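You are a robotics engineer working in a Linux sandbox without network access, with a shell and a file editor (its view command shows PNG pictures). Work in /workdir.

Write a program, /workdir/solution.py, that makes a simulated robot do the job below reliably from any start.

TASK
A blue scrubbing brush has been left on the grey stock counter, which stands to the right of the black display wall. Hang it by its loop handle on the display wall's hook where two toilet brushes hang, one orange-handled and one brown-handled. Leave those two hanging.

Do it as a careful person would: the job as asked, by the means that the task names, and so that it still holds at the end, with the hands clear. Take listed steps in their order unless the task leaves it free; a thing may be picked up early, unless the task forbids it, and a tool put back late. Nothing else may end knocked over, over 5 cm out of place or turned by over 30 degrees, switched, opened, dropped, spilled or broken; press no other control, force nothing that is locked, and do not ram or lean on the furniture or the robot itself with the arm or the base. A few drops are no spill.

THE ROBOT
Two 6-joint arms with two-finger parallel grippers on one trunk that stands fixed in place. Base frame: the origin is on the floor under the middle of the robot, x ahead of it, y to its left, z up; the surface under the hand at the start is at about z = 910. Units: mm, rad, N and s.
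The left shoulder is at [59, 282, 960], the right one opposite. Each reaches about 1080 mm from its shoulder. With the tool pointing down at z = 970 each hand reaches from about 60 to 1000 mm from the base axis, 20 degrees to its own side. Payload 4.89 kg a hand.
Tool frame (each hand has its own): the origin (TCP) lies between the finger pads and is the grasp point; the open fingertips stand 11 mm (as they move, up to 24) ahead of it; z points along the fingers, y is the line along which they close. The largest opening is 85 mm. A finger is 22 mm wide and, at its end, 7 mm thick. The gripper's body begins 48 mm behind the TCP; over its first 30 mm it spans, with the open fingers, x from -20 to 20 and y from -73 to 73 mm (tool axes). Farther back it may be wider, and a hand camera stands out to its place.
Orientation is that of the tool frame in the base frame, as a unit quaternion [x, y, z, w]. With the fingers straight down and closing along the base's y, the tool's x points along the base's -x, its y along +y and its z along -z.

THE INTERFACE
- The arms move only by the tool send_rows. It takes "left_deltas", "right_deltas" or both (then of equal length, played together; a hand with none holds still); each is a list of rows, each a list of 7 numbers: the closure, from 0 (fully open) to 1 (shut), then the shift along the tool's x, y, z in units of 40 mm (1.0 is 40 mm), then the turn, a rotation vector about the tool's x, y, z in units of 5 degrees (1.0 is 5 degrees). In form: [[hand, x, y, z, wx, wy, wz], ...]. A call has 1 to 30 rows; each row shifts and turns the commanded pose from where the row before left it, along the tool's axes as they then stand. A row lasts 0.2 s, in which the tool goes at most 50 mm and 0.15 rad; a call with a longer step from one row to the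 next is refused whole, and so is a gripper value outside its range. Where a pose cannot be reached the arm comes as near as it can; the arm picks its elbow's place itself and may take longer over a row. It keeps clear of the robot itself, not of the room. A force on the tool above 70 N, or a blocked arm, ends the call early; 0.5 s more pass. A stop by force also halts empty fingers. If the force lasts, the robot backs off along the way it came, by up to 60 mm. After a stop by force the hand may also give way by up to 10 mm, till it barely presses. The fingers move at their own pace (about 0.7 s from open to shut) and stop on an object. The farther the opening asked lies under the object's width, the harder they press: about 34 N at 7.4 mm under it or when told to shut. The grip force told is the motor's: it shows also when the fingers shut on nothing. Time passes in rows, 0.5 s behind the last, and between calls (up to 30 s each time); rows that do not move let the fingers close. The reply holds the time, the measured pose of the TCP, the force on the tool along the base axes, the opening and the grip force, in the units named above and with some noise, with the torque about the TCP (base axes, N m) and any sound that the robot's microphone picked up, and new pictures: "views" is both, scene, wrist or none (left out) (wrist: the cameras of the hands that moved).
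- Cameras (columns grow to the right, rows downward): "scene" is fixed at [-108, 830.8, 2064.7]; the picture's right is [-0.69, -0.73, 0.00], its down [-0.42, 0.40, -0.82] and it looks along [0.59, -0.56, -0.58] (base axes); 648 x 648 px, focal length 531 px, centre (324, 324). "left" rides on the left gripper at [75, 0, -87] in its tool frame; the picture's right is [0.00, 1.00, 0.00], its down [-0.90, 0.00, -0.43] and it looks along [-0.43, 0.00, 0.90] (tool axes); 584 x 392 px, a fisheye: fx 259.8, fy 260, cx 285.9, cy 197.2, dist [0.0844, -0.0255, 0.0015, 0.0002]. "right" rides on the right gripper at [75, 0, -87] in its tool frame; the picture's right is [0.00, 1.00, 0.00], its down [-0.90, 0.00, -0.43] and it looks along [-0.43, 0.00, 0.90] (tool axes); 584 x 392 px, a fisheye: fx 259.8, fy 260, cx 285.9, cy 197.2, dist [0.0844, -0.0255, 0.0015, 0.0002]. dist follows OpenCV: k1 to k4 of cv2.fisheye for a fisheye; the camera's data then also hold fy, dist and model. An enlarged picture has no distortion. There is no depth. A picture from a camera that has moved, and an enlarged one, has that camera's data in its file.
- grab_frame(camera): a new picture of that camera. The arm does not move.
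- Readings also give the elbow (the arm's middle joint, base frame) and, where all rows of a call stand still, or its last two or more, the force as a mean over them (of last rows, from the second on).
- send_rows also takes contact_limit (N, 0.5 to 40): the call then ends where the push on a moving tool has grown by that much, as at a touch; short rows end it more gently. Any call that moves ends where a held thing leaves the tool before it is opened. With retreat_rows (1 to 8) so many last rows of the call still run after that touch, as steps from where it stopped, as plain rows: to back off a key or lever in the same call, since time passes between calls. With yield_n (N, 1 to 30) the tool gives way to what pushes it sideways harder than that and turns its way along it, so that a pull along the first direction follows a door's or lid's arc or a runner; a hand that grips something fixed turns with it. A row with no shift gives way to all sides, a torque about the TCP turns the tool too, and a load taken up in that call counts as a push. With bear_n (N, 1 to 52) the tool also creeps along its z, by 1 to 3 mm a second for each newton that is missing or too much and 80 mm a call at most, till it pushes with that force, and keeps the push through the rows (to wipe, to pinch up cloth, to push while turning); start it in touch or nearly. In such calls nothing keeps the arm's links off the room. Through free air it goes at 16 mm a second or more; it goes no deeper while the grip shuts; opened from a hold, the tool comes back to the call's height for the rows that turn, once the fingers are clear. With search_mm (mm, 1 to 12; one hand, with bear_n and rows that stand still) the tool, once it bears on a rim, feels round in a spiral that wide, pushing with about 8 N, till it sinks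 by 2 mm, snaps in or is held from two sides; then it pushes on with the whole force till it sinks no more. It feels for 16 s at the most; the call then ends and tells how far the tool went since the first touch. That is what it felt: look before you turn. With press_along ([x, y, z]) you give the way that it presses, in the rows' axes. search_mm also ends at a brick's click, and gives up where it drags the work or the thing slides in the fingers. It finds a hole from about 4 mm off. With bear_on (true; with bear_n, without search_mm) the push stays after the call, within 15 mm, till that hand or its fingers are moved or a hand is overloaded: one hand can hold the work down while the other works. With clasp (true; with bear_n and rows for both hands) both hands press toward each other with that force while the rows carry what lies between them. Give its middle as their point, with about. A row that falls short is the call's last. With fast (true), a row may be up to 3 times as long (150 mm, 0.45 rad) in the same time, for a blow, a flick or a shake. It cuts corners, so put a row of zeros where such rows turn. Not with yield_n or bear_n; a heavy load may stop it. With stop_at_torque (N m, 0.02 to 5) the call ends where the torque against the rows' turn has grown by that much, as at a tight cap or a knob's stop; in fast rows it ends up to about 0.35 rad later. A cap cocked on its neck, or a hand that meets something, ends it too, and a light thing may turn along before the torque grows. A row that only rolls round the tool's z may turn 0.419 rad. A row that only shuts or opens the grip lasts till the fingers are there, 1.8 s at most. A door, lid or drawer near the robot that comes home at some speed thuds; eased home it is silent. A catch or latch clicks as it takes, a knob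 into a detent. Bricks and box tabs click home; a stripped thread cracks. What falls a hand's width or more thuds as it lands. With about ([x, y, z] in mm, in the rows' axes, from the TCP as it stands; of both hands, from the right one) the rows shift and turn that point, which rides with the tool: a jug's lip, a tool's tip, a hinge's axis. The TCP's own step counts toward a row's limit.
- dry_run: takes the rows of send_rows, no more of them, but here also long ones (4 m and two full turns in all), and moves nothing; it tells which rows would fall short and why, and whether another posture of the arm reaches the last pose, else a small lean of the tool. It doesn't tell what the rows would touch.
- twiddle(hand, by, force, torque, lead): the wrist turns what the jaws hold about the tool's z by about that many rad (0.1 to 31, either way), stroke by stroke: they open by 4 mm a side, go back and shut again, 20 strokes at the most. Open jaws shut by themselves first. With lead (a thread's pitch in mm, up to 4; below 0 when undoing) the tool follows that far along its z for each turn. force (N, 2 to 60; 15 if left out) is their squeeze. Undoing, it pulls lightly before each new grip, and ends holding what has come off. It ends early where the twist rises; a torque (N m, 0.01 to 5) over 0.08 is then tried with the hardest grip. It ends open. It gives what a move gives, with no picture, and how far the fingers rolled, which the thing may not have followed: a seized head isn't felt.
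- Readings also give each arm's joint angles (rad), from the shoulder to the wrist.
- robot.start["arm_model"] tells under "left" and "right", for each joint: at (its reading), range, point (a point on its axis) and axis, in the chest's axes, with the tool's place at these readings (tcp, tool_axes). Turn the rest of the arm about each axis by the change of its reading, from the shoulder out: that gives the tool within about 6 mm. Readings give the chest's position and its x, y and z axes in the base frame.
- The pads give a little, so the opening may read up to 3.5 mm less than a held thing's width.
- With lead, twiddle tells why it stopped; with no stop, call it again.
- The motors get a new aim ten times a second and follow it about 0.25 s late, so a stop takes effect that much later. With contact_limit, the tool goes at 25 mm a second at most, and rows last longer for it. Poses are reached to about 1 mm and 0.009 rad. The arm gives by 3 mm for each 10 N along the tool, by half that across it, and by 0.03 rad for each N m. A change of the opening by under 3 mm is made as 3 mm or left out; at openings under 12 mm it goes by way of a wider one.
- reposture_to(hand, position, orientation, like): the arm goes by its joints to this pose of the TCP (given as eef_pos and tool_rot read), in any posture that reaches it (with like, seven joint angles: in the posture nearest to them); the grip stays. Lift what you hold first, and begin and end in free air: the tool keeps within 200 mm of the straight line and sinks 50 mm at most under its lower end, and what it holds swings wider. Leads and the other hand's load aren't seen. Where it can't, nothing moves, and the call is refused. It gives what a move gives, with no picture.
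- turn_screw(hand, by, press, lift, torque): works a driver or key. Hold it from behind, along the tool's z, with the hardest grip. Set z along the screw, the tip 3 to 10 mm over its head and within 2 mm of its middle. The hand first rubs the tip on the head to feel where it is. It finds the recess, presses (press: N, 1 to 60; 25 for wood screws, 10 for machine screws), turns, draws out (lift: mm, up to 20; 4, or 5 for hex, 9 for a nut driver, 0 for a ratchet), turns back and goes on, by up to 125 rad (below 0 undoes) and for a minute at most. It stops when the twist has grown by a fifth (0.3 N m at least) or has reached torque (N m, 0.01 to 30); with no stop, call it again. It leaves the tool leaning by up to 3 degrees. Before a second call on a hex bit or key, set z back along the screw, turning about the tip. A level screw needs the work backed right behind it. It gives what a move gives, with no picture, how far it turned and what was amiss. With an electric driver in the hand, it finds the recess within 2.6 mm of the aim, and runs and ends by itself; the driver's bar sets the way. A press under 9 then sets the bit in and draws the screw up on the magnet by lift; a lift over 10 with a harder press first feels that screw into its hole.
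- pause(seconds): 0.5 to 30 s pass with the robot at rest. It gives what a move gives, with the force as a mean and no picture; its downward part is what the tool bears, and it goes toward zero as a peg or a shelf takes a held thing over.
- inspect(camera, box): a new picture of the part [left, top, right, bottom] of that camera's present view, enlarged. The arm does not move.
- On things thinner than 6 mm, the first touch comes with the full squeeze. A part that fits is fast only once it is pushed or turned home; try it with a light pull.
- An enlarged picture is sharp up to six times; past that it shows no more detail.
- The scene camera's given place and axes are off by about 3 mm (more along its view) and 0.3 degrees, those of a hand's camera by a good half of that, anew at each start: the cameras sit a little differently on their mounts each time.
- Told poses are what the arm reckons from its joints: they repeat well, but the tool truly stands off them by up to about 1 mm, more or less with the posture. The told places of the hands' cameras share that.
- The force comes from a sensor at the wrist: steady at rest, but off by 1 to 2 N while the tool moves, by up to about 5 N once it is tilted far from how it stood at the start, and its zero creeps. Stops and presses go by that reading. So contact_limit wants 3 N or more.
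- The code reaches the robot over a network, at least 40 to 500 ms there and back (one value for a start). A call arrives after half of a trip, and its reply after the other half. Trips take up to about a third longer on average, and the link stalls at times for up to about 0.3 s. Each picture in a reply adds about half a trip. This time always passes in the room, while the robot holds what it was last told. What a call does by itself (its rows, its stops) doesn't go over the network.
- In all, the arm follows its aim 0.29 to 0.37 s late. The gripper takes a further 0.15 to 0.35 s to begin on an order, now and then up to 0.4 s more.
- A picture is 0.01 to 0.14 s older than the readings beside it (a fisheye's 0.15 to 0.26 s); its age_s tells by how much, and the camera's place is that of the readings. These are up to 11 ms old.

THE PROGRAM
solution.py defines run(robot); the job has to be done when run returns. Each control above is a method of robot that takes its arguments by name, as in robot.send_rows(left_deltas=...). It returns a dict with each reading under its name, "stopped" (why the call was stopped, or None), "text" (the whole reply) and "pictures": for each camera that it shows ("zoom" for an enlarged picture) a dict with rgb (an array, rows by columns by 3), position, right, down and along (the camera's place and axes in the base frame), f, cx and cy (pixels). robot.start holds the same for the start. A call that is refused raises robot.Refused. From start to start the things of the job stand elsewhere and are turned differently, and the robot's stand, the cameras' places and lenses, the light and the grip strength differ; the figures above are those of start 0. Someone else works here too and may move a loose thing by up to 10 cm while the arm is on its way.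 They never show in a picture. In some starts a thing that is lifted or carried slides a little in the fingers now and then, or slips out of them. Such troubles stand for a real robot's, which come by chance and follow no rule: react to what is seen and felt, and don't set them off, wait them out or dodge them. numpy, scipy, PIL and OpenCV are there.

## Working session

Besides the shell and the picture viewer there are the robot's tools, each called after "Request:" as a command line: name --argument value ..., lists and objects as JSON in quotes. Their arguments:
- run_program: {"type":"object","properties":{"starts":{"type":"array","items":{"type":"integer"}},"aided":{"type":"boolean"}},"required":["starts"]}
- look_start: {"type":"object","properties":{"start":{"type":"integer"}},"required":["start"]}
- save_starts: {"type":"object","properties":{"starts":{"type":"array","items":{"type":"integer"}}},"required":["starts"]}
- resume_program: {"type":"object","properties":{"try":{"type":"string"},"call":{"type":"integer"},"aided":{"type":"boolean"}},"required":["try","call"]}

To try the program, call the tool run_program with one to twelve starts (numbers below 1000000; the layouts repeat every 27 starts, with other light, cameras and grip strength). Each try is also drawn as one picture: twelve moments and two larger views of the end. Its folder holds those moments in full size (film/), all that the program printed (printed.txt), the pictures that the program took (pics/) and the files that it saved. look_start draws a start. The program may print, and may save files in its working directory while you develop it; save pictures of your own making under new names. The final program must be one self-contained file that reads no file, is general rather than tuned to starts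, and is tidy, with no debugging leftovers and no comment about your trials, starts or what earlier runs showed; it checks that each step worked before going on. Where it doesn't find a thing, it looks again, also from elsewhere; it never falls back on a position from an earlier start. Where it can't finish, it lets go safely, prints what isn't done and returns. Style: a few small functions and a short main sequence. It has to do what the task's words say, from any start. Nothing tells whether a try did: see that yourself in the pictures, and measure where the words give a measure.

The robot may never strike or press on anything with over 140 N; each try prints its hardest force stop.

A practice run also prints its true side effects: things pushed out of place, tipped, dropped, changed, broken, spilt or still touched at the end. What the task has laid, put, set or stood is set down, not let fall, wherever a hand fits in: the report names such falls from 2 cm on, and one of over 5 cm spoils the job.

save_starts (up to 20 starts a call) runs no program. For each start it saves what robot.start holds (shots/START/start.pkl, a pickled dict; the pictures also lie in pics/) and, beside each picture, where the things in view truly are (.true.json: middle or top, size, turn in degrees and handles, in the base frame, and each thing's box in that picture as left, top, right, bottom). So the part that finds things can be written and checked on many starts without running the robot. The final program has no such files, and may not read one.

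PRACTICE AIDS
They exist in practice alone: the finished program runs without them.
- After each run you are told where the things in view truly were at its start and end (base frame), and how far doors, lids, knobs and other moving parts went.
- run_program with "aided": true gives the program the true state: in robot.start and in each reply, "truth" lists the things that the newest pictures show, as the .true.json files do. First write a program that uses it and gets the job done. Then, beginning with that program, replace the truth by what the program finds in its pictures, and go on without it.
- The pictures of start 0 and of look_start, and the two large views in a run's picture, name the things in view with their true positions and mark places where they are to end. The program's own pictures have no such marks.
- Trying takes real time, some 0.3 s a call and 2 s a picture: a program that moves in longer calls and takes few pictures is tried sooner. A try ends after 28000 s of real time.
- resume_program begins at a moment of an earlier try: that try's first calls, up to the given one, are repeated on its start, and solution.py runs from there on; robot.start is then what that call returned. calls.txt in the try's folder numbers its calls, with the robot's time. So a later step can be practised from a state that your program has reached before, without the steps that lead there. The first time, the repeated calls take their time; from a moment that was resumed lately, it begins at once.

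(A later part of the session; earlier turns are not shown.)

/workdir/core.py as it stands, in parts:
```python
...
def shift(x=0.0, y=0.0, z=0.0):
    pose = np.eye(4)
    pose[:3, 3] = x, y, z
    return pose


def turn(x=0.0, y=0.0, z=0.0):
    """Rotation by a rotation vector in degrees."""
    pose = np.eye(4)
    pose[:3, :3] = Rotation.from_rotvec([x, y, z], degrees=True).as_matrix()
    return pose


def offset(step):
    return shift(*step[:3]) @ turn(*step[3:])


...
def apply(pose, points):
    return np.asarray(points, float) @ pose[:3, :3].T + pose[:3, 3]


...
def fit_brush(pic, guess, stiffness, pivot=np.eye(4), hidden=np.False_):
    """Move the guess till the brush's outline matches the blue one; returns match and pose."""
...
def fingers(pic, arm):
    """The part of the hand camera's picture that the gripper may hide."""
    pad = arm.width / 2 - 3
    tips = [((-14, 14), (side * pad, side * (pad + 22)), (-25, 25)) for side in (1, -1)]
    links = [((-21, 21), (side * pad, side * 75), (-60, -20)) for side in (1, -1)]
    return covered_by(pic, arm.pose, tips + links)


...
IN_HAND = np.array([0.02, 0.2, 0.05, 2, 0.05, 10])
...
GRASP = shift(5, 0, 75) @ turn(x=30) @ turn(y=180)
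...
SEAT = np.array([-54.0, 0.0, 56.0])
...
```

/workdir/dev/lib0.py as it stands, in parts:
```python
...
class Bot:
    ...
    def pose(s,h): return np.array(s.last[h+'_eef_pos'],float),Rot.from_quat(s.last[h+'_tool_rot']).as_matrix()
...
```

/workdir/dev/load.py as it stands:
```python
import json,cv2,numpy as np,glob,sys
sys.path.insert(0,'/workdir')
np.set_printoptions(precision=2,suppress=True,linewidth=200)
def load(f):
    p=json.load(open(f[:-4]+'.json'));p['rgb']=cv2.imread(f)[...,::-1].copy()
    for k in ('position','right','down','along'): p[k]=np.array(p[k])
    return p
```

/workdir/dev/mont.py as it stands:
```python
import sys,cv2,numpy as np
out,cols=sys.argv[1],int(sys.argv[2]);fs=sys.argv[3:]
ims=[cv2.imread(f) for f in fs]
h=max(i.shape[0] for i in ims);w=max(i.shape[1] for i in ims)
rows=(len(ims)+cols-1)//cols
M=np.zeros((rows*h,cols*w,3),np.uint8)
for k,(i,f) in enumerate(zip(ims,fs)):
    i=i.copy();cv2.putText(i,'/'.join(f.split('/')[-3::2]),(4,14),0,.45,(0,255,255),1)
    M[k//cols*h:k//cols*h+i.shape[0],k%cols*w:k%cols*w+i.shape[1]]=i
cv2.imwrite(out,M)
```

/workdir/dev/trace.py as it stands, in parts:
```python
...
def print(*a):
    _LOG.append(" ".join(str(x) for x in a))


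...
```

Request:
run_program --starts '[10,27,28,29,30,31,32,33,34,35,36,37]' --aided true

```text
start 10: the program ran to its end; ended at 94 s after 43 calls; force stops 0; side effects: none; picture: runs/016_start10/film.png
truly, at the start (base frame, mm): scrubbing brush middle [345.0, -19.0, 952.0], turned -80.0 degrees; brush hook top [607.0, 599.0, 1659.0], turned -90.0 degrees; rubber stamp middle [500.0, -430.0, 949.0], turned -90.0 degrees; light switch rocker middle [828.0, -150.0, 1243.0], turned to 7.0 degrees (shut -7.0, open 7.0); tape dispenser middle [670.0, -250.0, 946.0], turned -96.0 degrees; orange-handled curved toilet brush middle [630.0, 596.0, 1440.0], turned -90.0 degrees; ink pad middle [670.0, -470.0, 918.0], turned -90.0 degrees; delivery card middle [330.0, -470.0, 911.0], turned -86.0 degrees; brown-handled curved toilet brush middle [727.0, 597.0, 1440.0], turned -90.0 degrees; stapler arm middle [717.0, -31.0, 951.0], turned to -0.0 degrees (shut 0.0, open 9.0); stapler middle [717.0, -30.0, 926.0], turned -78.0 degrees
truly, at the end (base frame, mm): scrubbing brush middle [523.0, 594.0, 1601.0], turned -88.0 degrees; brush hook top [607.0, 599.0, 1659.0], turned -90.0 degrees; brush ticket holder middle [481.0, 607.0, 1754.0], turned to 0.0 degrees (shut 0.0, open 80.0); orange-handled curved toilet brush middle [630.0, 596.0, 1440.0], turned -90.0 degrees; boxed squeegee middle [579.0, 753.0, 1755.0], turned -90.0 degrees; boxed squeegee middle [620.0, 755.0, 1755.0], turned -90.0 degrees; rubber stamp middle [500.0, -430.0, 949.0], turned -90.0 degrees; boxed squeegee middle [661.0, 756.0, 1755.0], turned -90.0 degrees; delivery card middle [330.0, -470.0, 911.0], turned -86.0 degrees; brown-handled curved toilet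 brush middle [727.0, 597.0, 1440.0], turned -90.0 degrees; boxed squeegee middle [702.0, 756.0, 1755.0], turned -90.0 degrees; boxed squeegee middle [742.0, 758.0, 1754.0], turned -90.0 degrees; ink pad middle [670.0, -470.0, 918.0], turned -90.0 degrees
truly, parts that move: light switch rocker turns from -7 (shut) to 7 (open) degrees: 7 at the start, 7 to 7 on the way, 7 at the end; stapler arm turns from 0 (shut) to 9 (open) degrees: -0 at the start, -0 to -0 on the way, -0 at the end; brush ticket holder turns from 0 (shut) to 80 (open) degrees: 0 at the start, 0 to 0 on the way, 0 at the end; squeegee ticket holder turns from 0 (shut) to 120 (open) degrees: 0 at the start, 0 to 0 on the way, 0 at the end; top stock counter drawer slides from 0 (shut) to 475 (open) mm: 0 at the start, 0 to 0 on the way, 0 at the end; second stock counter drawer slides from 0 (shut) to 475 (open) mm: 0 at the start, 0 to 0 on the way, 0 at the end; mop ticket holder turns from 0 (shut) to 120 (open) degrees: 0 at the start, 0 to 0 on the way, 0 at the end
fit_hook 0.70 <[ 452.5  597.9 1657.4] [0. 0. 0.]>
hangs True [69.3  0.9  1.7]
hangs True [68.9  5.2  0.7]
The scrubbing brush hangs on the hook.

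start 27: the program ran to its end; ended at 95 s after 43 calls; force stops 0; side effects: none; picture: runs/016_start27/film.png
truly, at the start (base frame, mm): scrubbing brush middle [337.0, -56.0, 952.0], turned -40.0 degrees; brush hook top [607.0, 599.0, 1659.0], turned -90.0 degrees; rubber stamp middle [500.0, -430.0, 949.0], turned -90.0 degrees; light switch rocker middle [828.0, -150.0, 1243.0], turned to 7.0 degrees (shut -7.0, open 7.0); tape dispenser middle [670.0, -250.0, 946.0], turned -96.0 degrees; orange-handled curved toilet brush middle [630.0, 596.0, 1440.0], turned -90.0 degrees; ink pad middle [670.0, -470.0, 918.0], turned -90.0 degrees; stapler arm middle [633.0, -31.0, 951.0], turned to -0.0 degrees (shut 0.0, open 9.0); stapler middle [633.0, -30.0, 926.0], turned -78.0 degrees; delivery card middle [330.0, -470.0, 911.0], turned -86.0 degrees; brown-handled curved toilet brush middle [727.0, 597.0, 1440.0], turned -90.0 degrees
truly, at the end (base frame, mm): scrubbing brush middle [523.0, 594.0, 1601.0], turned -88.0 degrees; brush hook top [607.0, 599.0, 1659.0], turned -90.0 degrees; brush ticket holder middle [481.0, 607.0, 1754.0], turned to 0.0 degrees (shut 0.0, open 80.0); orange-handled curved toilet brush middle [630.0, 596.0, 1440.0], turned -90.0 degrees; boxed squeegee middle [579.0, 753.0, 1755.0], turned -90.0 degrees; boxed squeegee middle [620.0, 755.0, 1755.0], turned -90.0 degrees; rubber stamp middle [500.0, -430.0, 949.0], turned -90.0 degrees; boxed squeegee middle [661.0, 756.0, 1755.0], turned -90.0 degrees; delivery card middle [330.0, -470.0, 911.0], turned -86.0 degrees; brown-handled curved toilet brush middle [727.0, 597.0, 1440.0], turned -90.0 degrees; boxed squeegee middle [702.0, 756.0, 1755.0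], turned -90.0 degrees; squeegee ticket holder middle [390.0, 754.0, 1910.0], turned to 0.0 degrees (shut 0.0, open 120.0); boxed squeegee middle [742.0, 758.0, 1754.0], turned -90.0 degrees; ink pad middle [670.0, -470.0, 918.0], turned -90.0 degrees
truly, parts that move: light switch rocker turns from -7 (shut) to 7 (open) degrees: 7 at the start, 7 to 7 on the way, 7 at the end; stapler arm turns from 0 (shut) to 9 (open) degrees: -0 at the start, -0 to -0 on the way, -0 at the end; brush ticket holder turns from 0 (shut) to 80 (open) degrees: 0 at the start, 0 to 0 on the way, 0 at the end; squeegee ticket holder turns from 0 (shut) to 120 (open) degrees: 0 at the start, 0 to 0 on the way, 0 at the end; top stock counter drawer slides from 0 (shut) to 475 (open) mm: 0 at the start, 0 to 0 on the way, 0 at the end; second stock counter drawer slides from 0 (shut) to 475 (open) mm: 0 at the start, 0 to 0 on the way, 0 at the end; mop ticket holder turns from 0 (shut) to 120 (open) degrees: 0 at the start, 0 to 0 on the way, 0 at the end
fit_hook 0.74 <[ 448.1  597.8 1659.1] [0. 0. 0.]>
hangs True [69.5  0.3  1.7]
hangs True [69.5  5.1 -0. ]
The scrubbing brush hangs on the hook.

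start 28: the program ran to its end; ended at 79 s after 43 calls; force stops 0; side effects: none; picture: runs/016_start28/film.png
truly, at the start (base frame, mm): scrubbing brush middle [455.0, -71.0, 952.0], turned -67.0 degrees; brush hook top [657.0, 599.0, 1659.0], turned -90.0 degrees; rubber stamp middle [550.0, -430.0, 949.0], turned -90.0 degrees; tape dispenser middle [720.0, -250.0, 946.0], turned -96.0 degrees; light switch rocker middle [878.0, -150.0, 1243.0], turned to 7.0 degrees (shut -7.0, open 7.0); delivery card middle [380.0, -470.0, 911.0], turned -86.0 degrees; orange-handled curved toilet brush middle [680.0, 596.0, 1440.0], turned -90.0 degrees; ink pad middle [720.0, -470.0, 918.0], turned -90.0 degrees; brown-handled curved toilet brush middle [777.0, 597.0, 1440.0], turned -90.0 degrees
truly, at the end (base frame, mm): scrubbing brush middle [579.0, 593.0, 1601.0], turned -81.0 degrees; brush hook top [657.0, 599.0, 1659.0], turned -90.0 degrees; brush ticket holder middle [531.0, 607.0, 1754.0], turned to 0.0 degrees (shut 0.0, open 80.0); orange-handled curved toilet brush middle [680.0, 596.0, 1440.0], turned -90.0 degrees; boxed squeegee middle [629.0, 753.0, 1755.0], turned -90.0 degrees; boxed squeegee middle [670.0, 755.0, 1755.0], turned -90.0 degrees; boxed squeegee middle [711.0, 756.0, 1755.0], turned -90.0 degrees; brown-handled curved toilet brush middle [777.0, 597.0, 1440.0], turned -90.0 degrees; delivery card middle [380.0, -470.0, 911.0], turned -86.0 degrees; rubber stamp middle [550.0, -430.0, 949.0], turned -90.0 degrees; boxed squeegee middle [752.0, 756.0, 1755.0], turned -90.0 degrees; boxed squeegee middle [792.0, 758.0, 1754.0], turned -90.0 degrees
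truly, parts that move: light switch rocker turns from -7 (shut) to 7 (open) degrees: 7 at the start, 7 to 7 on the way, 7 at the end; brush ticket holder turns from 0 (shut) to 80 (open) degrees: 0 at the start, 0 to 0 on the way, 0 at the end; squeegee ticket holder turns from 0 (shut) to 120 (open) degrees: 0 at the start, 0 to 0 on the way, 0 at the end; stapler arm turns from 0 (shut) to 9 (open) degrees: -0 at the start, -0 to -0 on the way, -0 at the end; top stock counter drawer slides from 0 (shut) to 475 (open) mm: 0 at the start, 0 to 0 on the way, 0 at the end; second stock counter drawer slides from 0 (shut) to 475 (open) mm: 0 at the start, 0 to 0 on the way, 0 at the end; mop ticket holder turns from 0 (shut) to 120 (open) degrees: 0 at the start, 0 to 0 on the way, 0 at the end
fit_hook 0.69 <[ 502.3  598.3 1656.9] [0. 0. 0.]>
hangs True [70.1 -0.3  0.4]
hangs True [74.8  5.5 -0.9]
The scrubbing brush hangs on the hook.

start 29: the program ran to its end; ended at 141 s after 66 calls; force stops 0; side effects: none; picture: runs/016_start29/film.png
truly, at the start (base frame, mm): scrubbing brush middle [551.0, -286.0, 952.0], turned 38.0 degrees; brush hook top [657.0, 599.0, 1659.0], turned -90.0 degrees; rubber stamp middle [550.0, -430.0, 949.0], turned -90.0 degrees; tape dispenser middle [720.0, -250.0, 946.0], turned -96.0 degrees; light switch rocker middle [878.0, -150.0, 1243.0], turned to 7.0 degrees (shut -7.0, open 7.0); delivery card middle [380.0, -470.0, 911.0], turned -86.0 degrees; orange-handled curved toilet brush middle [680.0, 596.0, 1440.0], turned -90.0 degrees; ink pad middle [720.0, -470.0, 918.0], turned -90.0 degrees; brown-handled curved toilet brush middle [777.0, 597.0, 1440.0], turned -90.0 degrees
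truly, at the end (base frame, mm): scrubbing brush middle [572.0, 594.0, 1601.0], turned -90.0 degrees; brush hook top [657.0, 599.0, 1659.0], turned -90.0 degrees; brush ticket holder middle [531.0, 607.0, 1754.0], turned to 0.0 degrees (shut 0.0, open 80.0); orange-handled curved toilet brush middle [680.0, 596.0, 1440.0], turned -90.0 degrees; boxed squeegee middle [629.0, 753.0, 1755.0], turned -90.0 degrees; boxed squeegee middle [670.0, 755.0, 1755.0], turned -90.0 degrees; boxed squeegee middle [711.0, 756.0, 1755.0], turned -90.0 degrees; delivery card middle [380.0, -470.0, 911.0], turned -86.0 degrees; rubber stamp middle [550.0, -430.0, 949.0], turned -90.0 degrees; brown-handled curved toilet brush middle [777.0, 597.0, 1440.0], turned -90.0 degrees; boxed squeegee middle [752.0, 756.0, 1755.0], turned -90.0 degrees; squeegee ticket holder middle [440.0, 754.0, 1910.0], turned to 0.0 degrees (shut 0.0, open 120.0); boxed squeegee middle [792.0, 758.0, 1754.0], turned -90.0 degrees
truly, parts that move: light switch rocker turns from -7 (shut) to 7 (open) degrees: 7 at the start, 7 to 7 on the way, 7 at the end; brush ticket holder turns from 0 (shut) to 80 (open) degrees: 0 at the start, 0 to 0 on the way, 0 at the end; squeegee ticket holder turns from 0 (shut) to 120 (open) degrees: 0 at the start, 0 to 0 on the way, 0 at the end; stapler arm turns from 0 (shut) to 9 (open) degrees: -0 at the start, -0 to -0 on the way, -0 at the end; top stock counter drawer slides from 0 (shut) to 475 (open) mm: 0 at the start, 0 to 0 on the way, 0 at the end; second stock counter drawer slides from 0 (shut) to 475 (open) mm: 0 at the start, 0 to 0 on the way, 0 at the end; mop ticket holder turns from 0 (shut) to 120 (open) degrees: 0 at the start, 0 to 0 on the way,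 0 at the end
fit_hook 0.69 <[ 501.9  599.6 1655.7] [0. 0. 0.]>
set_down <[ 476.5 -108.1  910. ] [  0.   0. 100.]>
hangs True [70.5  0.1  0. ]
hangs True [70.1  2.6 -0.8]
The scrubbing brush hangs on the hook.

start 30: the program ran to its end; ended at 86 s after 43 calls; force stops 0; side effects: none; picture: runs/016_start30/film.png
truly, at the start (base frame, mm): scrubbing brush middle [358.0, -67.0, 952.0], turned -82.0 degrees; brush hook top [607.0, 599.0, 1659.0], turned -90.0 degrees; rubber stamp middle [500.0, -430.0, 949.0], turned -90.0 degrees; light switch rocker middle [828.0, -150.0, 1243.0], turned to 7.0 degrees (shut -7.0, open 7.0); tape dispenser middle [670.0, -250.0, 946.0], turned -96.0 degrees; orange-handled curved toilet brush middle [630.0, 596.0, 1440.0], turned -90.0 degrees; ink pad middle [670.0, -470.0, 918.0], turned -90.0 degrees; delivery card middle [330.0, -470.0, 911.0], turned -86.0 degrees; brown-handled curved toilet brush middle [727.0, 597.0, 1440.0], turned -90.0 degrees; stapler arm middle [748.0, -31.0, 951.0], turned to -0.0 degrees (shut 0.0, open 9.0)
truly, at the end (base frame, mm): scrubbing brush middle [522.0, 593.0, 1601.0], turned -88.0 degrees; brush hook top [607.0, 599.0, 1659.0], turned -90.0 degrees; brush ticket holder middle [481.0, 607.0, 1754.0], turned to 0.0 degrees (shut 0.0, open 80.0); orange-handled curved toilet brush middle [630.0, 596.0, 1440.0], turned -90.0 degrees; boxed squeegee middle [579.0, 753.0, 1755.0], turned -90.0 degrees; boxed squeegee middle [620.0, 755.0, 1755.0], turned -90.0 degrees; rubber stamp middle [500.0, -430.0, 949.0], turned -90.0 degrees; boxed squeegee middle [661.0, 756.0, 1755.0], turned -90.0 degrees; delivery card middle [330.0, -470.0, 911.0],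 turned -86.0 degrees; brown-handled curved toilet brush middle [727.0, 597.0, 1440.0], turned -90.0 degrees; boxed squeegee middle [702.0, 756.0, 1755.0], turned -90.0 degrees; boxed squeegee middle [742.0, 758.0, 1754.0], turned -90.0 degrees; ink pad middle [670.0, -470.0, 918.0], turned -90.0 degrees
truly, parts that move: light switch rocker turns from -7 (shut) to 7 (open) degrees: 7 at the start, 7 to 7 on the way, 7 at the end; stapler arm turns from 0 (shut) to 9 (open) degrees: -0 at the start, -0 to -0 on the way, -0 at the end; brush ticket holder turns from 0 (shut) to 80 (open) degrees: 0 at the start, 0 to 0 on the way, 0 at the end; squeegee ticket holder turns from 0 (shut) to 120 (open) degrees: 0 at the start, 0 to 0 on the way, 0 at the end; top stock counter drawer slides from 0 (shut) to 475 (open) mm: 0 at the start, 0 to 0 on the way, 0 at the end; second stock counter drawer slides from 0 (shut) to 475 (open) mm: 0 at the start, 0 to 0 on the way, 0 at the end; mop ticket holder turns from 0 (shut) to 120 (open) degrees: 0 at the start, 0 to 0 on the way, 0 at the end
fit_hook 0.63 <[ 450.2  596.7 1657.3] [0. 0. 1.]>
hangs True [70.5  0.6  1.6]
hangs True [70.   4.5 -0.4]
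The scrubbing brush hangs on the hook.

start 31: the program ran to its end; ended at 100 s after 48 calls; force stops 0; side effects: none; picture: runs/016_start31/film.png
truly, at the start (base frame, mm): scrubbing brush middle [427.0, -218.0, 952.0], turned 11.0 degrees; brush hook top [607.0, 599.0, 1659.0], turned -90.0 degrees; rubber stamp middle [500.0, -430.0, 949.0], turned -90.0 degrees; light switch rocker middle [828.0, -150.0, 1243.0], turned to 7.0 degrees (shut -7.0, open 7.0); tape dispenser middle [670.0, -250.0, 946.0], turned -96.0 degrees; orange-handled curved toilet brush middle [630.0, 596.0, 1440.0], turned -90.0 degrees; ink pad middle [670.0, -470.0, 918.0], turned -90.0 degrees; delivery card middle [330.0, -470.0, 911.0], turned -86.0 degrees; brown-handled curved toilet brush middle [727.0, 597.0, 1440.0], turned -90.0 degrees
truly, at the end (base frame, mm): scrubbing brush middle [453.0, -114.0, 952.0], turned -18.0 degrees; brush hook top [607.0, 599.0, 1659.0], turned -90.0 degrees; top stock counter drawer middle [468.0, -142.0, 779.0], slid to 0.0 (shut 0.0, open 475.0); tape dispenser middle [670.0, -250.0, 946.0], turned -96.0 degrees; rubber stamp middle [500.0, -430.0, 949.0], turned -90.0 degrees; delivery card middle [330.0, -470.0, 911.0], turned -86.0 degrees; stapler arm middle [785.0, -31.0, 951.0], turned to -0.0 degrees (shut 0.0, open 9.0); stapler middle [785.0, -30.0, 926.0], turned -78.0 degrees; second stock counter drawer middle [468.0, -142.0, 635.0], slid to 0.0 (shut 0.0, open 475.0); light switch rocker middle [828.0, -150.0, 1243.0], turned to 7.0 degrees (shut -7.0, open 7.0); ink pad middle [670.0, -470.0, 918.0], turned -90.0 degrees
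truly, parts that move: light switch rocker turns from -7 (shut) to 7 (open) degrees: 7 at the start, 7 to 7 on the way, 7 at the end; brush ticket holder turns from 0 (shut) to 80 (open) degrees: 0 at the start, 0 to 0 on the way, 0 at the end; squeegee ticket holder turns from 0 (shut) to 120 (open) degrees: 0 at the start, 0 to 0 on the way, 0 at the end; stapler arm turns from 0 (shut) to 9 (open) degrees: -0 at the start, -0 to -0 on the way, -0 at the end; top stock counter drawer slides from 0 (shut) to 475 (open) mm: 0 at the start, 0 to 0 on the way, 0 at the end; second stock counter drawer slides from 0 (shut) to 475 (open) mm: 0 at the start, 0 to 0 on the way, 0 at the end
fit_hook 0.71 <[ 451.3  598.4 1658. ] [0. 0. 0.]>
set_down <[ 448.  -108.2  910. ] [  0.   0. -20.]>
  #46 t=98.2 left n=10 [450.9, -110.0, 1050.9] F [-0.6, -0.8, -0.4] w 0.0 29.6 STOP stopped in row 7 (left hand): the held thing left the tool; the commanded pose is now the measured one 
Trouble: the brush did not come up.
Not done: the scrubbing brush is not hung up, as -0.003529411764705781 is not a number from 0 to 1.

start 32: the program ran to its end; ended at 81 s after 43 calls; force stops 0; side effects: none; picture: runs/016_start32/film.png
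truly, at the start (base frame, mm): scrubbing brush middle [293.0, 46.0, 952.0], turned 17.0 degrees; brush hook top [607.0, 599.0, 1659.0], turned -90.0 degrees; rubber stamp middle [500.0, -430.0, 949.0], turned -90.0 degrees; light switch rocker middle [828.0, -150.0, 1243.0], turned to 7.0 degrees (shut -7.0, open 7.0); tape dispenser middle [670.0, -250.0, 946.0], turned -96.0 degrees; orange-handled curved toilet brush middle [630.0, 596.0, 1440.0], turned -90.0 degrees; ink pad middle [670.0, -470.0, 918.0], turned -90.0 degrees; delivery card middle [330.0, -470.0, 911.0], turned -86.0 degrees; brown-handled curved toilet brush middle [727.0, 597.0, 1440.0], turned -90.0 degrees
truly, at the end (base frame, mm): scrubbing brush middle [523.0, 594.0, 1601.0], turned -88.0 degrees; brush hook top [607.0, 599.0, 1659.0], turned -90.0 degrees; brush ticket holder middle [481.0, 607.0, 1754.0], turned to 0.0 degrees (shut 0.0, open 80.0); orange-handled curved toilet brush middle [630.0, 596.0, 1440.0], turned -90.0 degrees; boxed squeegee middle [579.0, 753.0, 1755.0], turned -90.0 degrees; boxed squeegee middle [620.0, 755.0, 1755.0], turned -90.0 degrees; rubber stamp middle [500.0, -430.0, 949.0], turned -90.0 degrees; boxed squeegee middle [661.0, 756.0, 1755.0], turned -90.0 degrees; delivery card middle [330.0, -470.0, 911.0], turned -86.0 degrees; brown-handled curved toilet brush middle [727.0, 597.0, 1440.0], turned -90.0 degrees; boxed squeegee middle [702.0, 756.0, 1755.0], turned -90.0 degrees; boxed squeegee middle [742.0, 758.0, 1754.0], turned -90.0 degrees; ink pad middle [670.0, -470.0, 918.0], turned -90.0 degrees
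truly, parts that move: light switch rocker turns from -7 (shut) to 7 (open) degrees: 7 at the start, 7 to 7 on the way, 7 at the end; brush ticket holder turns from 0 (shut) to 80 (open) degrees: 0 at the start, 0 to 0 on the way, 0 at the end; squeegee ticket holder turns from 0 (shut) to 120 (open) degrees: 0 at the start, 0 to 0 on the way, 0 at the end; stapler arm turns from 0 (shut) to 9 (open) degrees: -0 at the start, -0 to -0 on the way, -0 at the end; top stock counter drawer slides from 0 (shut) to 475 (open) mm: 0 at the start, 0 to 0 on the way, 0 at the end; second stock counter drawer slides from 0 (shut) to 475 (open) mm: 0 at the start, 0 to 0 on the way, 0 at the end; mop ticket holder turns from 0 (shut) to 120 (open) degrees: 0 at the start, 0 to 0 on the way, 0 at the end
fit_hook 0.64 <[ 452.5  598.8 1658.9] [0. 0. 0.]>
hangs True [69.6  0.2  0.5]
hangs True [69.7  6.2 -2.3]
The scrubbing brush hangs on the hook.

start 33: the program ran to its end; ended at 79 s after 43 calls; force stops 0; side effects: none; picture: runs/016_start33/film.png
truly, at the start (base frame, mm): scrubbing brush middle [427.0, -40.0, 952.0], turned -37.0 degrees; brush hook top [607.0, 599.0, 1659.0], turned -90.0 degrees; rubber stamp middle [500.0, -430.0, 949.0], turned -90.0 degrees; light switch rocker middle [828.0, -150.0, 1243.0], turned to 7.0 degrees (shut -7.0, open 7.0); tape dispenser middle [670.0, -250.0, 946.0], turned -96.0 degrees; orange-handled curved toilet brush middle [630.0, 596.0, 1440.0], turned -90.0 degrees; ink pad middle [670.0, -470.0, 918.0], turned -90.0 degrees; delivery card middle [330.0, -470.0, 911.0], turned -86.0 degrees; brown-handled curved toilet brush middle [727.0, 597.0, 1440.0], turned -90.0 degrees
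truly, at the end (base frame, mm): scrubbing brush middle [521.0, 593.0, 1601.0], turned -90.0 degrees; brush hook top [607.0, 599.0, 1659.0], turned -90.0 degrees; brush ticket holder middle [481.0, 607.0, 1754.0], turned to 0.0 degrees (shut 0.0, open 80.0); orange-handled curved toilet brush middle [630.0, 596.0, 1440.0], turned -90.0 degrees; boxed squeegee middle [579.0, 753.0, 1755.0], turned -90.0 degrees; boxed squeegee middle [620.0, 755.0, 1755.0], turned -90.0 degrees; rubber stamp middle [500.0, -430.0, 949.0], turned -90.0 degrees; boxed squeegee middle [661.0, 756.0, 1755.0], turned -90.0 degrees; delivery card middle [330.0, -470.0, 911.0], turned -86.0 degrees; brown-handled curved toilet brush middle [727.0, 597.0, 1440.0], turned -90.0 degrees; boxed squeegee middle [702.0, 756.0, 1755.0], turned -90.0 degrees; boxed squeegee middle [742.0, 758.0, 1754.0], turned -90.0 degrees; ink pad middle [670.0, -470.0, 918.0], turned -90.0 degrees
truly, parts that move: light switch rocker turns from -7 (shut) to 7 (open) degrees: 7 at the start, 7 to 7 on the way, 7 at the end; brush ticket holder turns from 0 (shut) to 80 (open) degrees: 0 at the start, 0 to 0 on the way, 0 at the end; squeegee ticket holder turns from 0 (shut) to 120 (open) degrees: 0 at the start, 0 to 0 on the way, 0 at the end; stapler arm turns from 0 (shut) to 9 (open) degrees: -0 at the start, -0 to -0 on the way, -0 at the end; top stock counter drawer slides from 0 (shut) to 475 (open) mm: 0 at the start, 0 to 0 on the way, 0 at the end; second stock counter drawer slides from 0 (shut) to 475 (open) mm: 0 at the start, 0 to 0 on the way, 0 at the end; mop ticket holder turns from 0 (shut) to 120 (open) degrees: 0 at the start, 0 to 0 on the way, 0 at the end
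fit_hook 0.69 <[ 452.3  599.3 1656.4] [0. 0. 0.]>
hangs True [70.4  0.4 -0.4]
hangs True [69.9  4.9 -2.1]
The scrubbing brush hangs on the hook.

start 34: the program ran to its end; ended at 45 s after 23 calls; force stops 0; side effects: none; picture: runs/016_start34/film.png
truly, at the start (base frame, mm): scrubbing brush middle [461.0, -93.0, 952.0], turned -27.0 degrees; brush hook top [657.0, 599.0, 1659.0], turned -90.0 degrees; rubber stamp middle [550.0, -430.0, 949.0], turned -90.0 degrees; tape dispenser middle [720.0, -250.0, 946.0], turned -96.0 degrees; light switch rocker middle [878.0, -150.0, 1243.0], turned to 7.0 degrees (shut -7.0, open 7.0); delivery card middle [380.0, -470.0, 911.0], turned -86.0 degrees; orange-handled curved toilet brush middle [680.0, 596.0, 1440.0], turned -90.0 degrees; ink pad middle [720.0, -470.0, 918.0], turned -90.0 degrees; brown-handled curved toilet brush middle [777.0, 597.0, 1440.0], turned -90.0 degrees
truly, at the end (base frame, mm): scrubbing brush middle [514.0, -90.0, 952.0], turned -26.0 degrees; brush hook top [657.0, 599.0, 1659.0], turned -90.0 degrees; top stock counter drawer middle [518.0, -142.0, 779.0], slid to 0.0 (shut 0.0, open 475.0); tape dispenser middle [720.0, -250.0, 946.0], turned -96.0 degrees; rubber stamp middle [550.0, -430.0, 949.0], turned -90.0 degrees; delivery card middle [380.0, -470.0, 911.0], turned -86.0 degrees; stapler arm middle [842.0, -31.0, 951.0], turned to -0.0 degrees (shut 0.0, open 9.0); stapler middle [842.0, -30.0, 926.0], turned -78.0 degrees
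truly, parts that move: light switch rocker turns from -7 (shut) to 7 (open) degrees: 7 at the start, 7 to 7 on the way, 7 at the end; brush ticket holder turns from 0 (shut) to 80 (open) degrees: 0 at the start, 0 to 0 on the way, 0 at the end; squeegee ticket holder turns from 0 (shut) to 120 (open) degrees: 0 at the start, 0 to 0 on the way, 0 at the end; stapler arm turns from 0 (shut) to 9 (open) degrees: -0 at the start, -0 to -0 on the way, -0 at the end; top stock counter drawer slides from 0 (shut) to 475 (open) mm: 0 at the start, 0 to 0 on the way, 0 at the end; second stock counter drawer slides from 0 (shut) to 475 (open) mm: 0 at the start, 0 to 0 on the way, 0 at the end
fit_hook 0.70 <[ 500.3  598.7 1657.2] [0. 0. 0.]>
Trouble: the brush is no longer where it was.
Not done: the scrubbing brush is not hung up, as -0.0023529411764706687 is not a number from 0 to 1.

start 35: the program ran to its end; ended at 81 s after 43 calls; force stops 0; side effects: none; picture: runs/016_start35/film.png
truly, at the start (base frame, mm): scrubbing brush middle [324.0, 26.0, 952.0], turned 12.0 degrees; brush hook top [607.0, 599.0, 1659.0], turned -90.0 degrees; rubber stamp middle [500.0, -430.0, 949.0], turned -90.0 degrees; light switch rocker middle [828.0, -150.0, 1243.0], turned to 7.0 degrees (shut -7.0, open 7.0); tape dispenser middle [670.0, -250.0, 946.0], turned -96.0 degrees; orange-handled curved toilet brush middle [630.0, 596.0, 1440.0], turned -90.0 degrees; ink pad middle [670.0, -470.0, 918.0], turned -90.0 degrees; stapler arm middle [643.0, -31.0, 951.0], turned to -0.0 degrees (shut 0.0, open 9.0); stapler middle [643.0, -30.0, 926.0], turned -78.0 degrees; delivery card middle [330.0, -470.0, 911.0], turned -86.0 degrees; brown-handled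 curved toilet brush middle [727.0, 597.0, 1440.0], turned -90.0 degrees
truly, at the end (base frame, mm): scrubbing brush middle [522.0, 594.0, 1601.0], turned -89.0 degrees; brush hook top [607.0, 599.0, 1659.0], turned -90.0 degrees; brush ticket holder middle [481.0, 607.0, 1754.0], turned to 0.0 degrees (shut 0.0, open 80.0); orange-handled curved toilet brush middle [630.0, 596.0, 1440.0], turned -90.0 degrees; boxed squeegee middle [579.0, 753.0, 1755.0], turned -90.0 degrees; boxed squeegee middle [620.0, 755.0, 1755.0], turned -90.0 degrees; rubber stamp middle [500.0, -430.0, 949.0], turned -90.0 degrees; boxed squeegee middle [661.0, 756.0, 1755.0], turned -90.0 degrees; delivery card middle [330.0, -470.0, 911.0], turned -86.0 degrees; brown-handled curved toilet brush middle [727.0, 597.0, 1440.0], turned -90.0 degrees; boxed squeegee middle [702.0, 756.0, 1755.0], turned -90.0 degrees; squeegee ticket holder middle [390.0, 754.0, 1910.0], turned to 0.0 degrees (shut 0.0, open 120.0); boxed squeegee middle [742.0, 758.0, 1754.0], turned -90.0 degrees; ink pad middle [670.0, -470.0, 918.0], turned -90.0 degrees
truly, parts that move: light switch rocker turns from -7 (shut) to 7 (open) degrees: 7 at the start, 7 to 7 on the way, 7 at the end; stapler arm turns from 0 (shut) to 9 (open) degrees: -0 at the start, -0 to -0 on the way, -0 at the end; brush ticket holder turns from 0 (shut) to 80 (open) degrees: 0 at the start, 0 to 0 on the way, 0 at the end; squeegee ticket holder turns from 0 (shut) to 120 (open) degrees: 0 at the start, 0 to 0 on the way, 0 at the end; top stock counter drawer slides from 0 (shut) to 475 (open) mm: 0 at the start, 0 to 0 on the way, 0 at the end; second stock counter drawer slides from 0 (shut) to 475 (open) mm: 0 at the start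, 0 to 0 on the way, 0 at the end; second squeegee ticket holder turns from 0 (shut) to 120 (open) degrees: 0 at the start, 0 to 0 on the way, 0 at the end; mop ticket holder turns from 0 (shut) to 120 (open) degrees: 0 at the start, 0 to 0 on the way, 0 at the end
fit_hook 0.68 <[ 450.3  597.1 1660.3] [0. 0. 0.]>
hangs True [71.1  1.1  2. ]
hangs True [70.1  8.  -1.2]
The scrubbing brush hangs on the hook.

start 36: the program ran to its end; ended at 141 s after 59 calls; force stops 0; side effects: none; picture: runs/016_start36/film.png
truly, at the start (base frame, mm): scrubbing brush middle [379.0, 35.0, 952.0], turned -166.0 degrees; brush hook top [607.0, 599.0, 1659.0], turned -90.0 degrees; rubber stamp middle [500.0, -430.0, 949.0], turned -90.0 degrees; light switch rocker middle [828.0, -150.0, 1243.0], turned to 7.0 degrees (shut -7.0, open 7.0); tape dispenser middle [670.0, -250.0, 946.0], turned -96.0 degrees; orange-handled curved toilet brush middle [630.0, 596.0, 1440.0], turned -90.0 degrees; ink pad middle [670.0, -470.0, 918.0], turned -90.0 degrees; stapler arm middle [680.0, -61.0, 951.0], turned to -0.0 degrees (shut 0.0, open 9.0); stapler middle [680.0, -60.0, 926.0], turned -78.0 degrees; delivery card middle [330.0, -470.0, 911.0], turned -86.0 degrees; brown-handled curved toilet brush middle [727.0, 597.0, 1440.0], turned -90.0 degrees
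truly, at the end (base frame, mm): scrubbing brush middle [521.0, 594.0, 1601.0], turned -89.0 degrees; brush hook top [607.0, 599.0, 1659.0], turned -90.0 degrees; brush ticket holder middle [481.0, 607.0, 1754.0], turned to 0.0 degrees (shut 0.0, open 80.0); orange-handled curved toilet brush middle [630.0, 596.0, 1440.0], turned -90.0 degrees; boxed squeegee middle [579.0, 753.0, 1755.0], turned -90.0 degrees; boxed squeegee middle [620.0, 755.0, 1755.0], turned -90.0 degrees; rubber stamp middle [500.0, -430.0, 949.0], turned -90.0 degrees; boxed squeegee middle [661.0, 756.0, 1755.0], turned -90.0 degrees; delivery card middle [330.0, -470.0, 911.0], turned -86.0 degrees; brown-handled curved toilet brush middle [727.0, 597.0, 1440.0], turned -90.0 degrees; boxed squeegee middle [702.0, 756.0, 1755.0], turned -90.0 degrees; boxed squeegee middle [742.0, 758.0, 1754.0], turned -90.0 degrees; ink pad middle [670.0, -470.0, 918.0], turned -90.0 degrees
truly, parts that move: light switch rocker turns from -7 (shut) to 7 (open) degrees: 7 at the start, 7 to 7 on the way, 7 at the end; stapler arm turns from 0 (shut) to 9 (open) degrees: -0 at the start, -0 to -0 on the way, -0 at the end; brush ticket holder turns from 0 (shut) to 80 (open) degrees: 0 at the start, 0 to 0 on the way, 0 at the end; squeegee ticket holder turns from 0 (shut) to 120 (open) degrees: 0 at the start, 0 to 0 on the way, 0 at the end; top stock counter drawer slides from 0 (shut) to 475 (open) mm: 0 at the start, 0 to 0 on the way, 0 at the end; second stock counter drawer slides from 0 (shut) to 475 (open) mm: 0 at the start, 0 to 0 on the way, 0 at the end; mop ticket holder turns from 0 (shut) to 120 (open) degrees: 0 at the start, 0 to 0 on the way, 0 at the end
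fit_hook 0.72 <[ 452.1  600.1 1656.8] [0. 0. 0.]>
Trouble: the brush is no longer where it was.
hangs True [70.   1.1 -1.3]
hangs True [69.7  4.4 -2.4]
The scrubbing brush hangs on the hook.

start 37: the program ran to its end; ended at 49 s after 23 calls; force stops 0; side effects: none; picture: runs/016_start37/film.png
truly, at the start (base frame, mm): scrubbing brush middle [345.0, -19.0, 952.0], turned -80.0 degrees; brush hook top [607.0, 599.0, 1659.0], turned -90.0 degrees; rubber stamp middle [500.0, -430.0, 949.0], turned -90.0 degrees; light switch rocker middle [828.0, -150.0, 1243.0], turned to 7.0 degrees (shut -7.0, open 7.0); tape dispenser middle [670.0, -250.0, 946.0], turned -96.0 degrees; orange-handled curved toilet brush middle [630.0, 596.0, 1440.0], turned -90.0 degrees; ink pad middle [670.0, -470.0, 918.0], turned -90.0 degrees; delivery card middle [330.0, -470.0, 911.0], turned -86.0 degrees; brown-handled curved toilet brush middle [727.0, 597.0, 1440.0], turned -90.0 degrees; stapler arm middle [717.0, -31.0, 951.0], turned to -0.0 degrees (shut 0.0, open 9.0); stapler middle [717.0, -30.0, 926.0], turned -78.0 degrees
truly, at the end (base frame, mm): scrubbing brush middle [306.0, 23.0, 952.0], turned -80.0 degrees; brush hook top [607.0, 599.0, 1659.0], turned -90.0 degrees; rubber stamp middle [500.0, -430.0, 949.0], turned -90.0 degrees; delivery card middle [330.0, -470.0, 911.0], turned -86.0 degrees; top stock counter drawer middle [468.0, -142.0, 779.0], slid to 0.0 (shut 0.0, open 475.0); ink pad middle [670.0, -470.0, 918.0], turned -90.0 degrees; stapler arm middle [717.0, -31.0, 951.0], turned to -0.0 degrees (shut 0.0, open 9.0)
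truly, parts that move: light switch rocker turns from -7 (shut) to 7 (open) degrees: 7 at the start, 7 to 7 on the way, 7 at the end; stapler arm turns from 0 (shut) to 9 (open) degrees: -0 at the start, -0 to -0 on the way, -0 at the end; brush ticket holder turns from 0 (shut) to 80 (open) degrees: 0 at the start, 0 to 0 on the way, 0 at the end; squeegee ticket holder turns from 0 (shut) to 120 (open) degrees: 0 at the start, 0 to 0 on the way, 0 at the end; top stock counter drawer slides from 0 (shut) to 475 (open) mm: 0 at the start, 0 to 0 on the way, 0 at the end; second stock counter drawer slides from 0 (shut) to 475 (open) mm: 0 at the start, 0 to 0 on the way, 0 at the end
fit_hook 0.71 <[ 452.5  597.7 1657.4] [0. 0. 0.]>
Trouble: the brush is no longer where it was.
Not done: the scrubbing brush is not hung up, as -0.0011764705882353343 is not a number from 0 to 1.
```

```bash
cd /workdir && tail -22 runs/016_start28/log.txt | cut -c1-130; P=runs/016_start28/pics; python3 dev/mont.py /tmp/m.png 3 $(ls $P/*left.png | tail -3)
```

```text
look_closely 0.86 <[ 486.5  621.  1601.3] [ -11.8   63.  -100.9]>
check_grip [ 4.1  4.7 10.3 -5.8  9.4 -1.3] seat [ 493.2  595.  1674.3]
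  #33 t=65.1 left n=9 [539.3, 568.0, 1619.8] F [5.2, -3.2, -1.3] w 22.4 22.2  
  truth [532.0, 599.0, 1611.0] -93.0 68 [[539.0, 573.0, 1633.0]]
look_closely 0.87 <[ 529.3  632.4 1596.7] [ -3.8  69.  -93.4]>
check_grip [ 3.7  4.8 10.2 -6.5 10.7 -1.6] seat [ 531.1  599.5 1667.2]
  #35 t=67.9 left n=9 [581.7, 567.2, 1618.5] F [5.4, -3.3, -2.0] w 22.4 22.8  
  truth [575.0, 599.0, 1611.0] -90.0 69 [[581.0, 572.0, 1631.0]]
look_closely 0.63 <[ 571.3  631.8 1595.9] [ -2.1  69.6 -91.3]>
check_grip [ 3.7  4.9 10.2 -7.1 11.2 -1.8] seat [ 572.6  598.2 1666. ]
  #37 t=71.4 left n=20 [581.5, 566.8, 1609.8] F [5.3, -3.8, -0.6] w 22.4 22.9 STOP stopped in row 13 (left hand): the force on the
  truth [575.0, 598.0, 1602.0] -89.0 69 [[581.0, 571.0, 1623.0]]
look_closely 0.65 <[ 571.8  632.2 1587.4] [ -0.7  70.1 -90.1]>
check_grip [ 3.8  4.9  9.5 -7.5 11.1 -1.9] seat [ 572.4  598.  1657.2]
hangs True [70.1 -0.3  0.4]
  #39 t=73.4 left n=2 [581.7, 567.6, 1610.0] F [5.7, -3.7, -0.2] w 69.9 0.0  
  #40 t=75.7 left n=8 [540.2, 511.1, 1615.9] F [6.3, -3.0, 0.1] w 69.9 0.1  
  truth [579.0, 593.0, 1601.0] -81.0 64 [[583.0, 568.0, 1624.0]]
look_closely 0.80 <[ 576.2  631.4 1583.2] [  2.2  64.7 -83.5]>
  #43 t=78.7 left n=2 [516.2, 510.7, 1601.0] F [5.8, -3.2, -0.4] w 69.9 0.0  
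hangs True [74.8  5.5 -0.9]
The scrubbing brush hangs on the hook.
```

View /tmp/m.png

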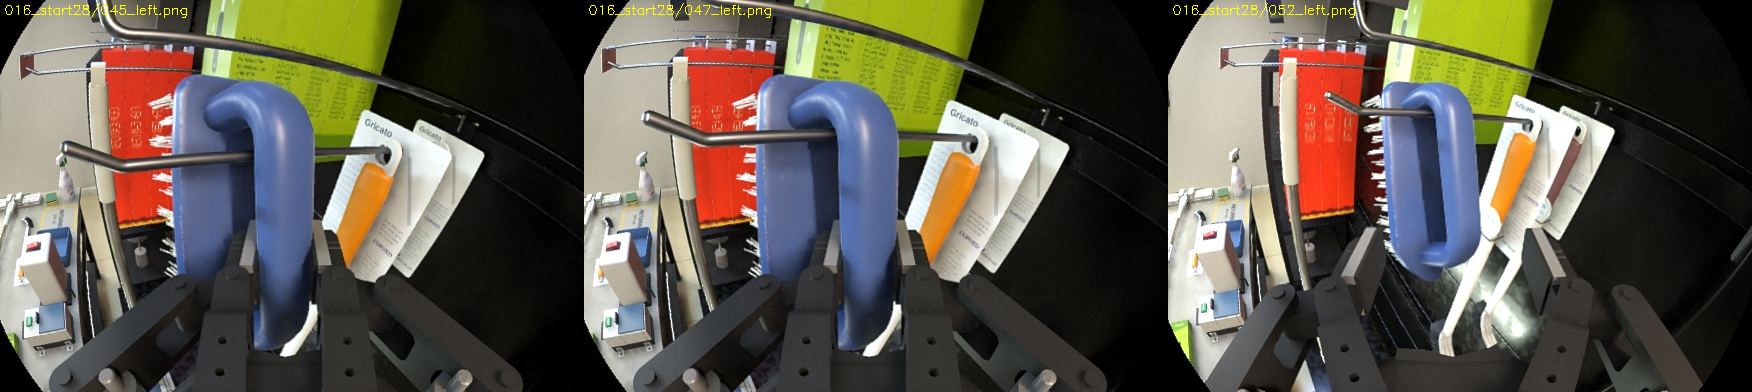

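```bash
cd /workdir && grep check_grip runs/016_start28/log.txt | head -4; cat > dev/t16.py <<'E'
import sys,pickle; sys.path.insert(0,'/workdir/dev')
from load import *
from core import *
rng=np.random.default_rng(0)
for d in ('016_start28','016_start35','016_start30'):
  fs=sorted(glob.glob('runs/%s/pics/*left.png'%d))
  for f in (fs[-8],fs[-6],fs[-3]):
    pic=load(f); cam=shift(*pic['position']); cam[:3,:3]=np.c_[-pic['down'],pic['right'],pic['along']]
    arm=type('A',(),dict(pose=cam@inv(shift(75,0,-87)@turn(y=-25.5)),width=24))
    hid=fingers(pic,arm); m0,b0=fit_brush(pic,arm.pose@inv(GRASP),IN_HAND,GRASP,hid); h0=inv(b0)@arm.pose
    res=[]
    for k in (1,2):
      for i in range(6):
        h=h0@offset(k*rng.choice([-1,1],6)*[10,2,10,5,12,1]); m,b=fit_brush(pic,arm.pose@inv(h),IN_HAND,h,hid)
        res.append('%.2f/%d'%(m,norm(apply(b,SEAT)-apply(b0,SEAT))))
    print(f[-12:],'%.2f'%m0,*res)
E
python3 dev/t16.py
```

```text
check_grip [ 0.3  1.2 -0.8 -1.1  0.3 -0. ] seat [ 433.2  -21.7 1074. ]
check_grip [ 0.8  1.2  0.2 -3.2  0.9 -0.3] seat [ 437.1  598.3 1678.3]
check_grip [ 0.2  1.1 -0.4 -4.1  1.  -0.4] seat [ 437.2  598.8 1679.3]
check_grip [ 4.1  4.7 10.3 -5.8  9.4 -1.3] seat [ 493.2  595.  1674.3]
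029_left.png 0.91 0.91/1 0.88/2 0.88/2 0.91/4 0.89/4 0.90/2 0.77/5 0.77/8 0.31/34 0.72/9 0.75/7 0.54/49
037_left.png 0.98 0.93/1 0.97/3 0.98/2 0.97/4 0.63/13 0.98/3 0.93/7 0.92/7 0.93/7 0.91/8 0.61/21 0.75/14
045_left.png 0.57 0.36/21 0.52/6 0.58/7 0.36/25 0.54/4 0.60/7 0.45/11 0.52/11 0.44/19 0.14/19 0.45/7 0.18/25
030_left.png 1.00 0.99/1 0.98/3 0.99/1 0.99/2 1.00/4 0.36/23 0.84/4 0.78/13 0.87/10 0.85/7 0.27/33 0.85/10
037_left.png 0.97 0.99/1 0.95/3 0.98/1 0.95/4 0.95/3 0.98/1 0.84/7 0.81/13 0.87/9 0.32/40 0.55/22 0.75/13
045_left.png 0.74 0.76/3 0.77/1 0.70/2 0.74/5 0.75/5 0.75/5 0.65/8 0.68/7 0.59/11 0.67/12 0.71/10 0.71/6
031_left.png 1.00 0.96/4 1.00/4 0.96/3 1.00/1 0.96/3 0.97/1 0.60/18 0.88/10 0.78/5 0.55/49 0.86/11 0.89/9
039_left.png 0.97 0.98/3 0.98/2 0.96/0 0.99/3 0.40/26 0.99/1 0.55/20 0.54/21 0.85/6 0.85/7 0.85/6 0.40/25
046_left.png 0.71 0.27/17 0.72/2 0.72/3 0.69/1 0.67/6 0.66/4 0.61/5 0.21/90 0.22/7 0.67/8 0.23/40 0.61/7
```

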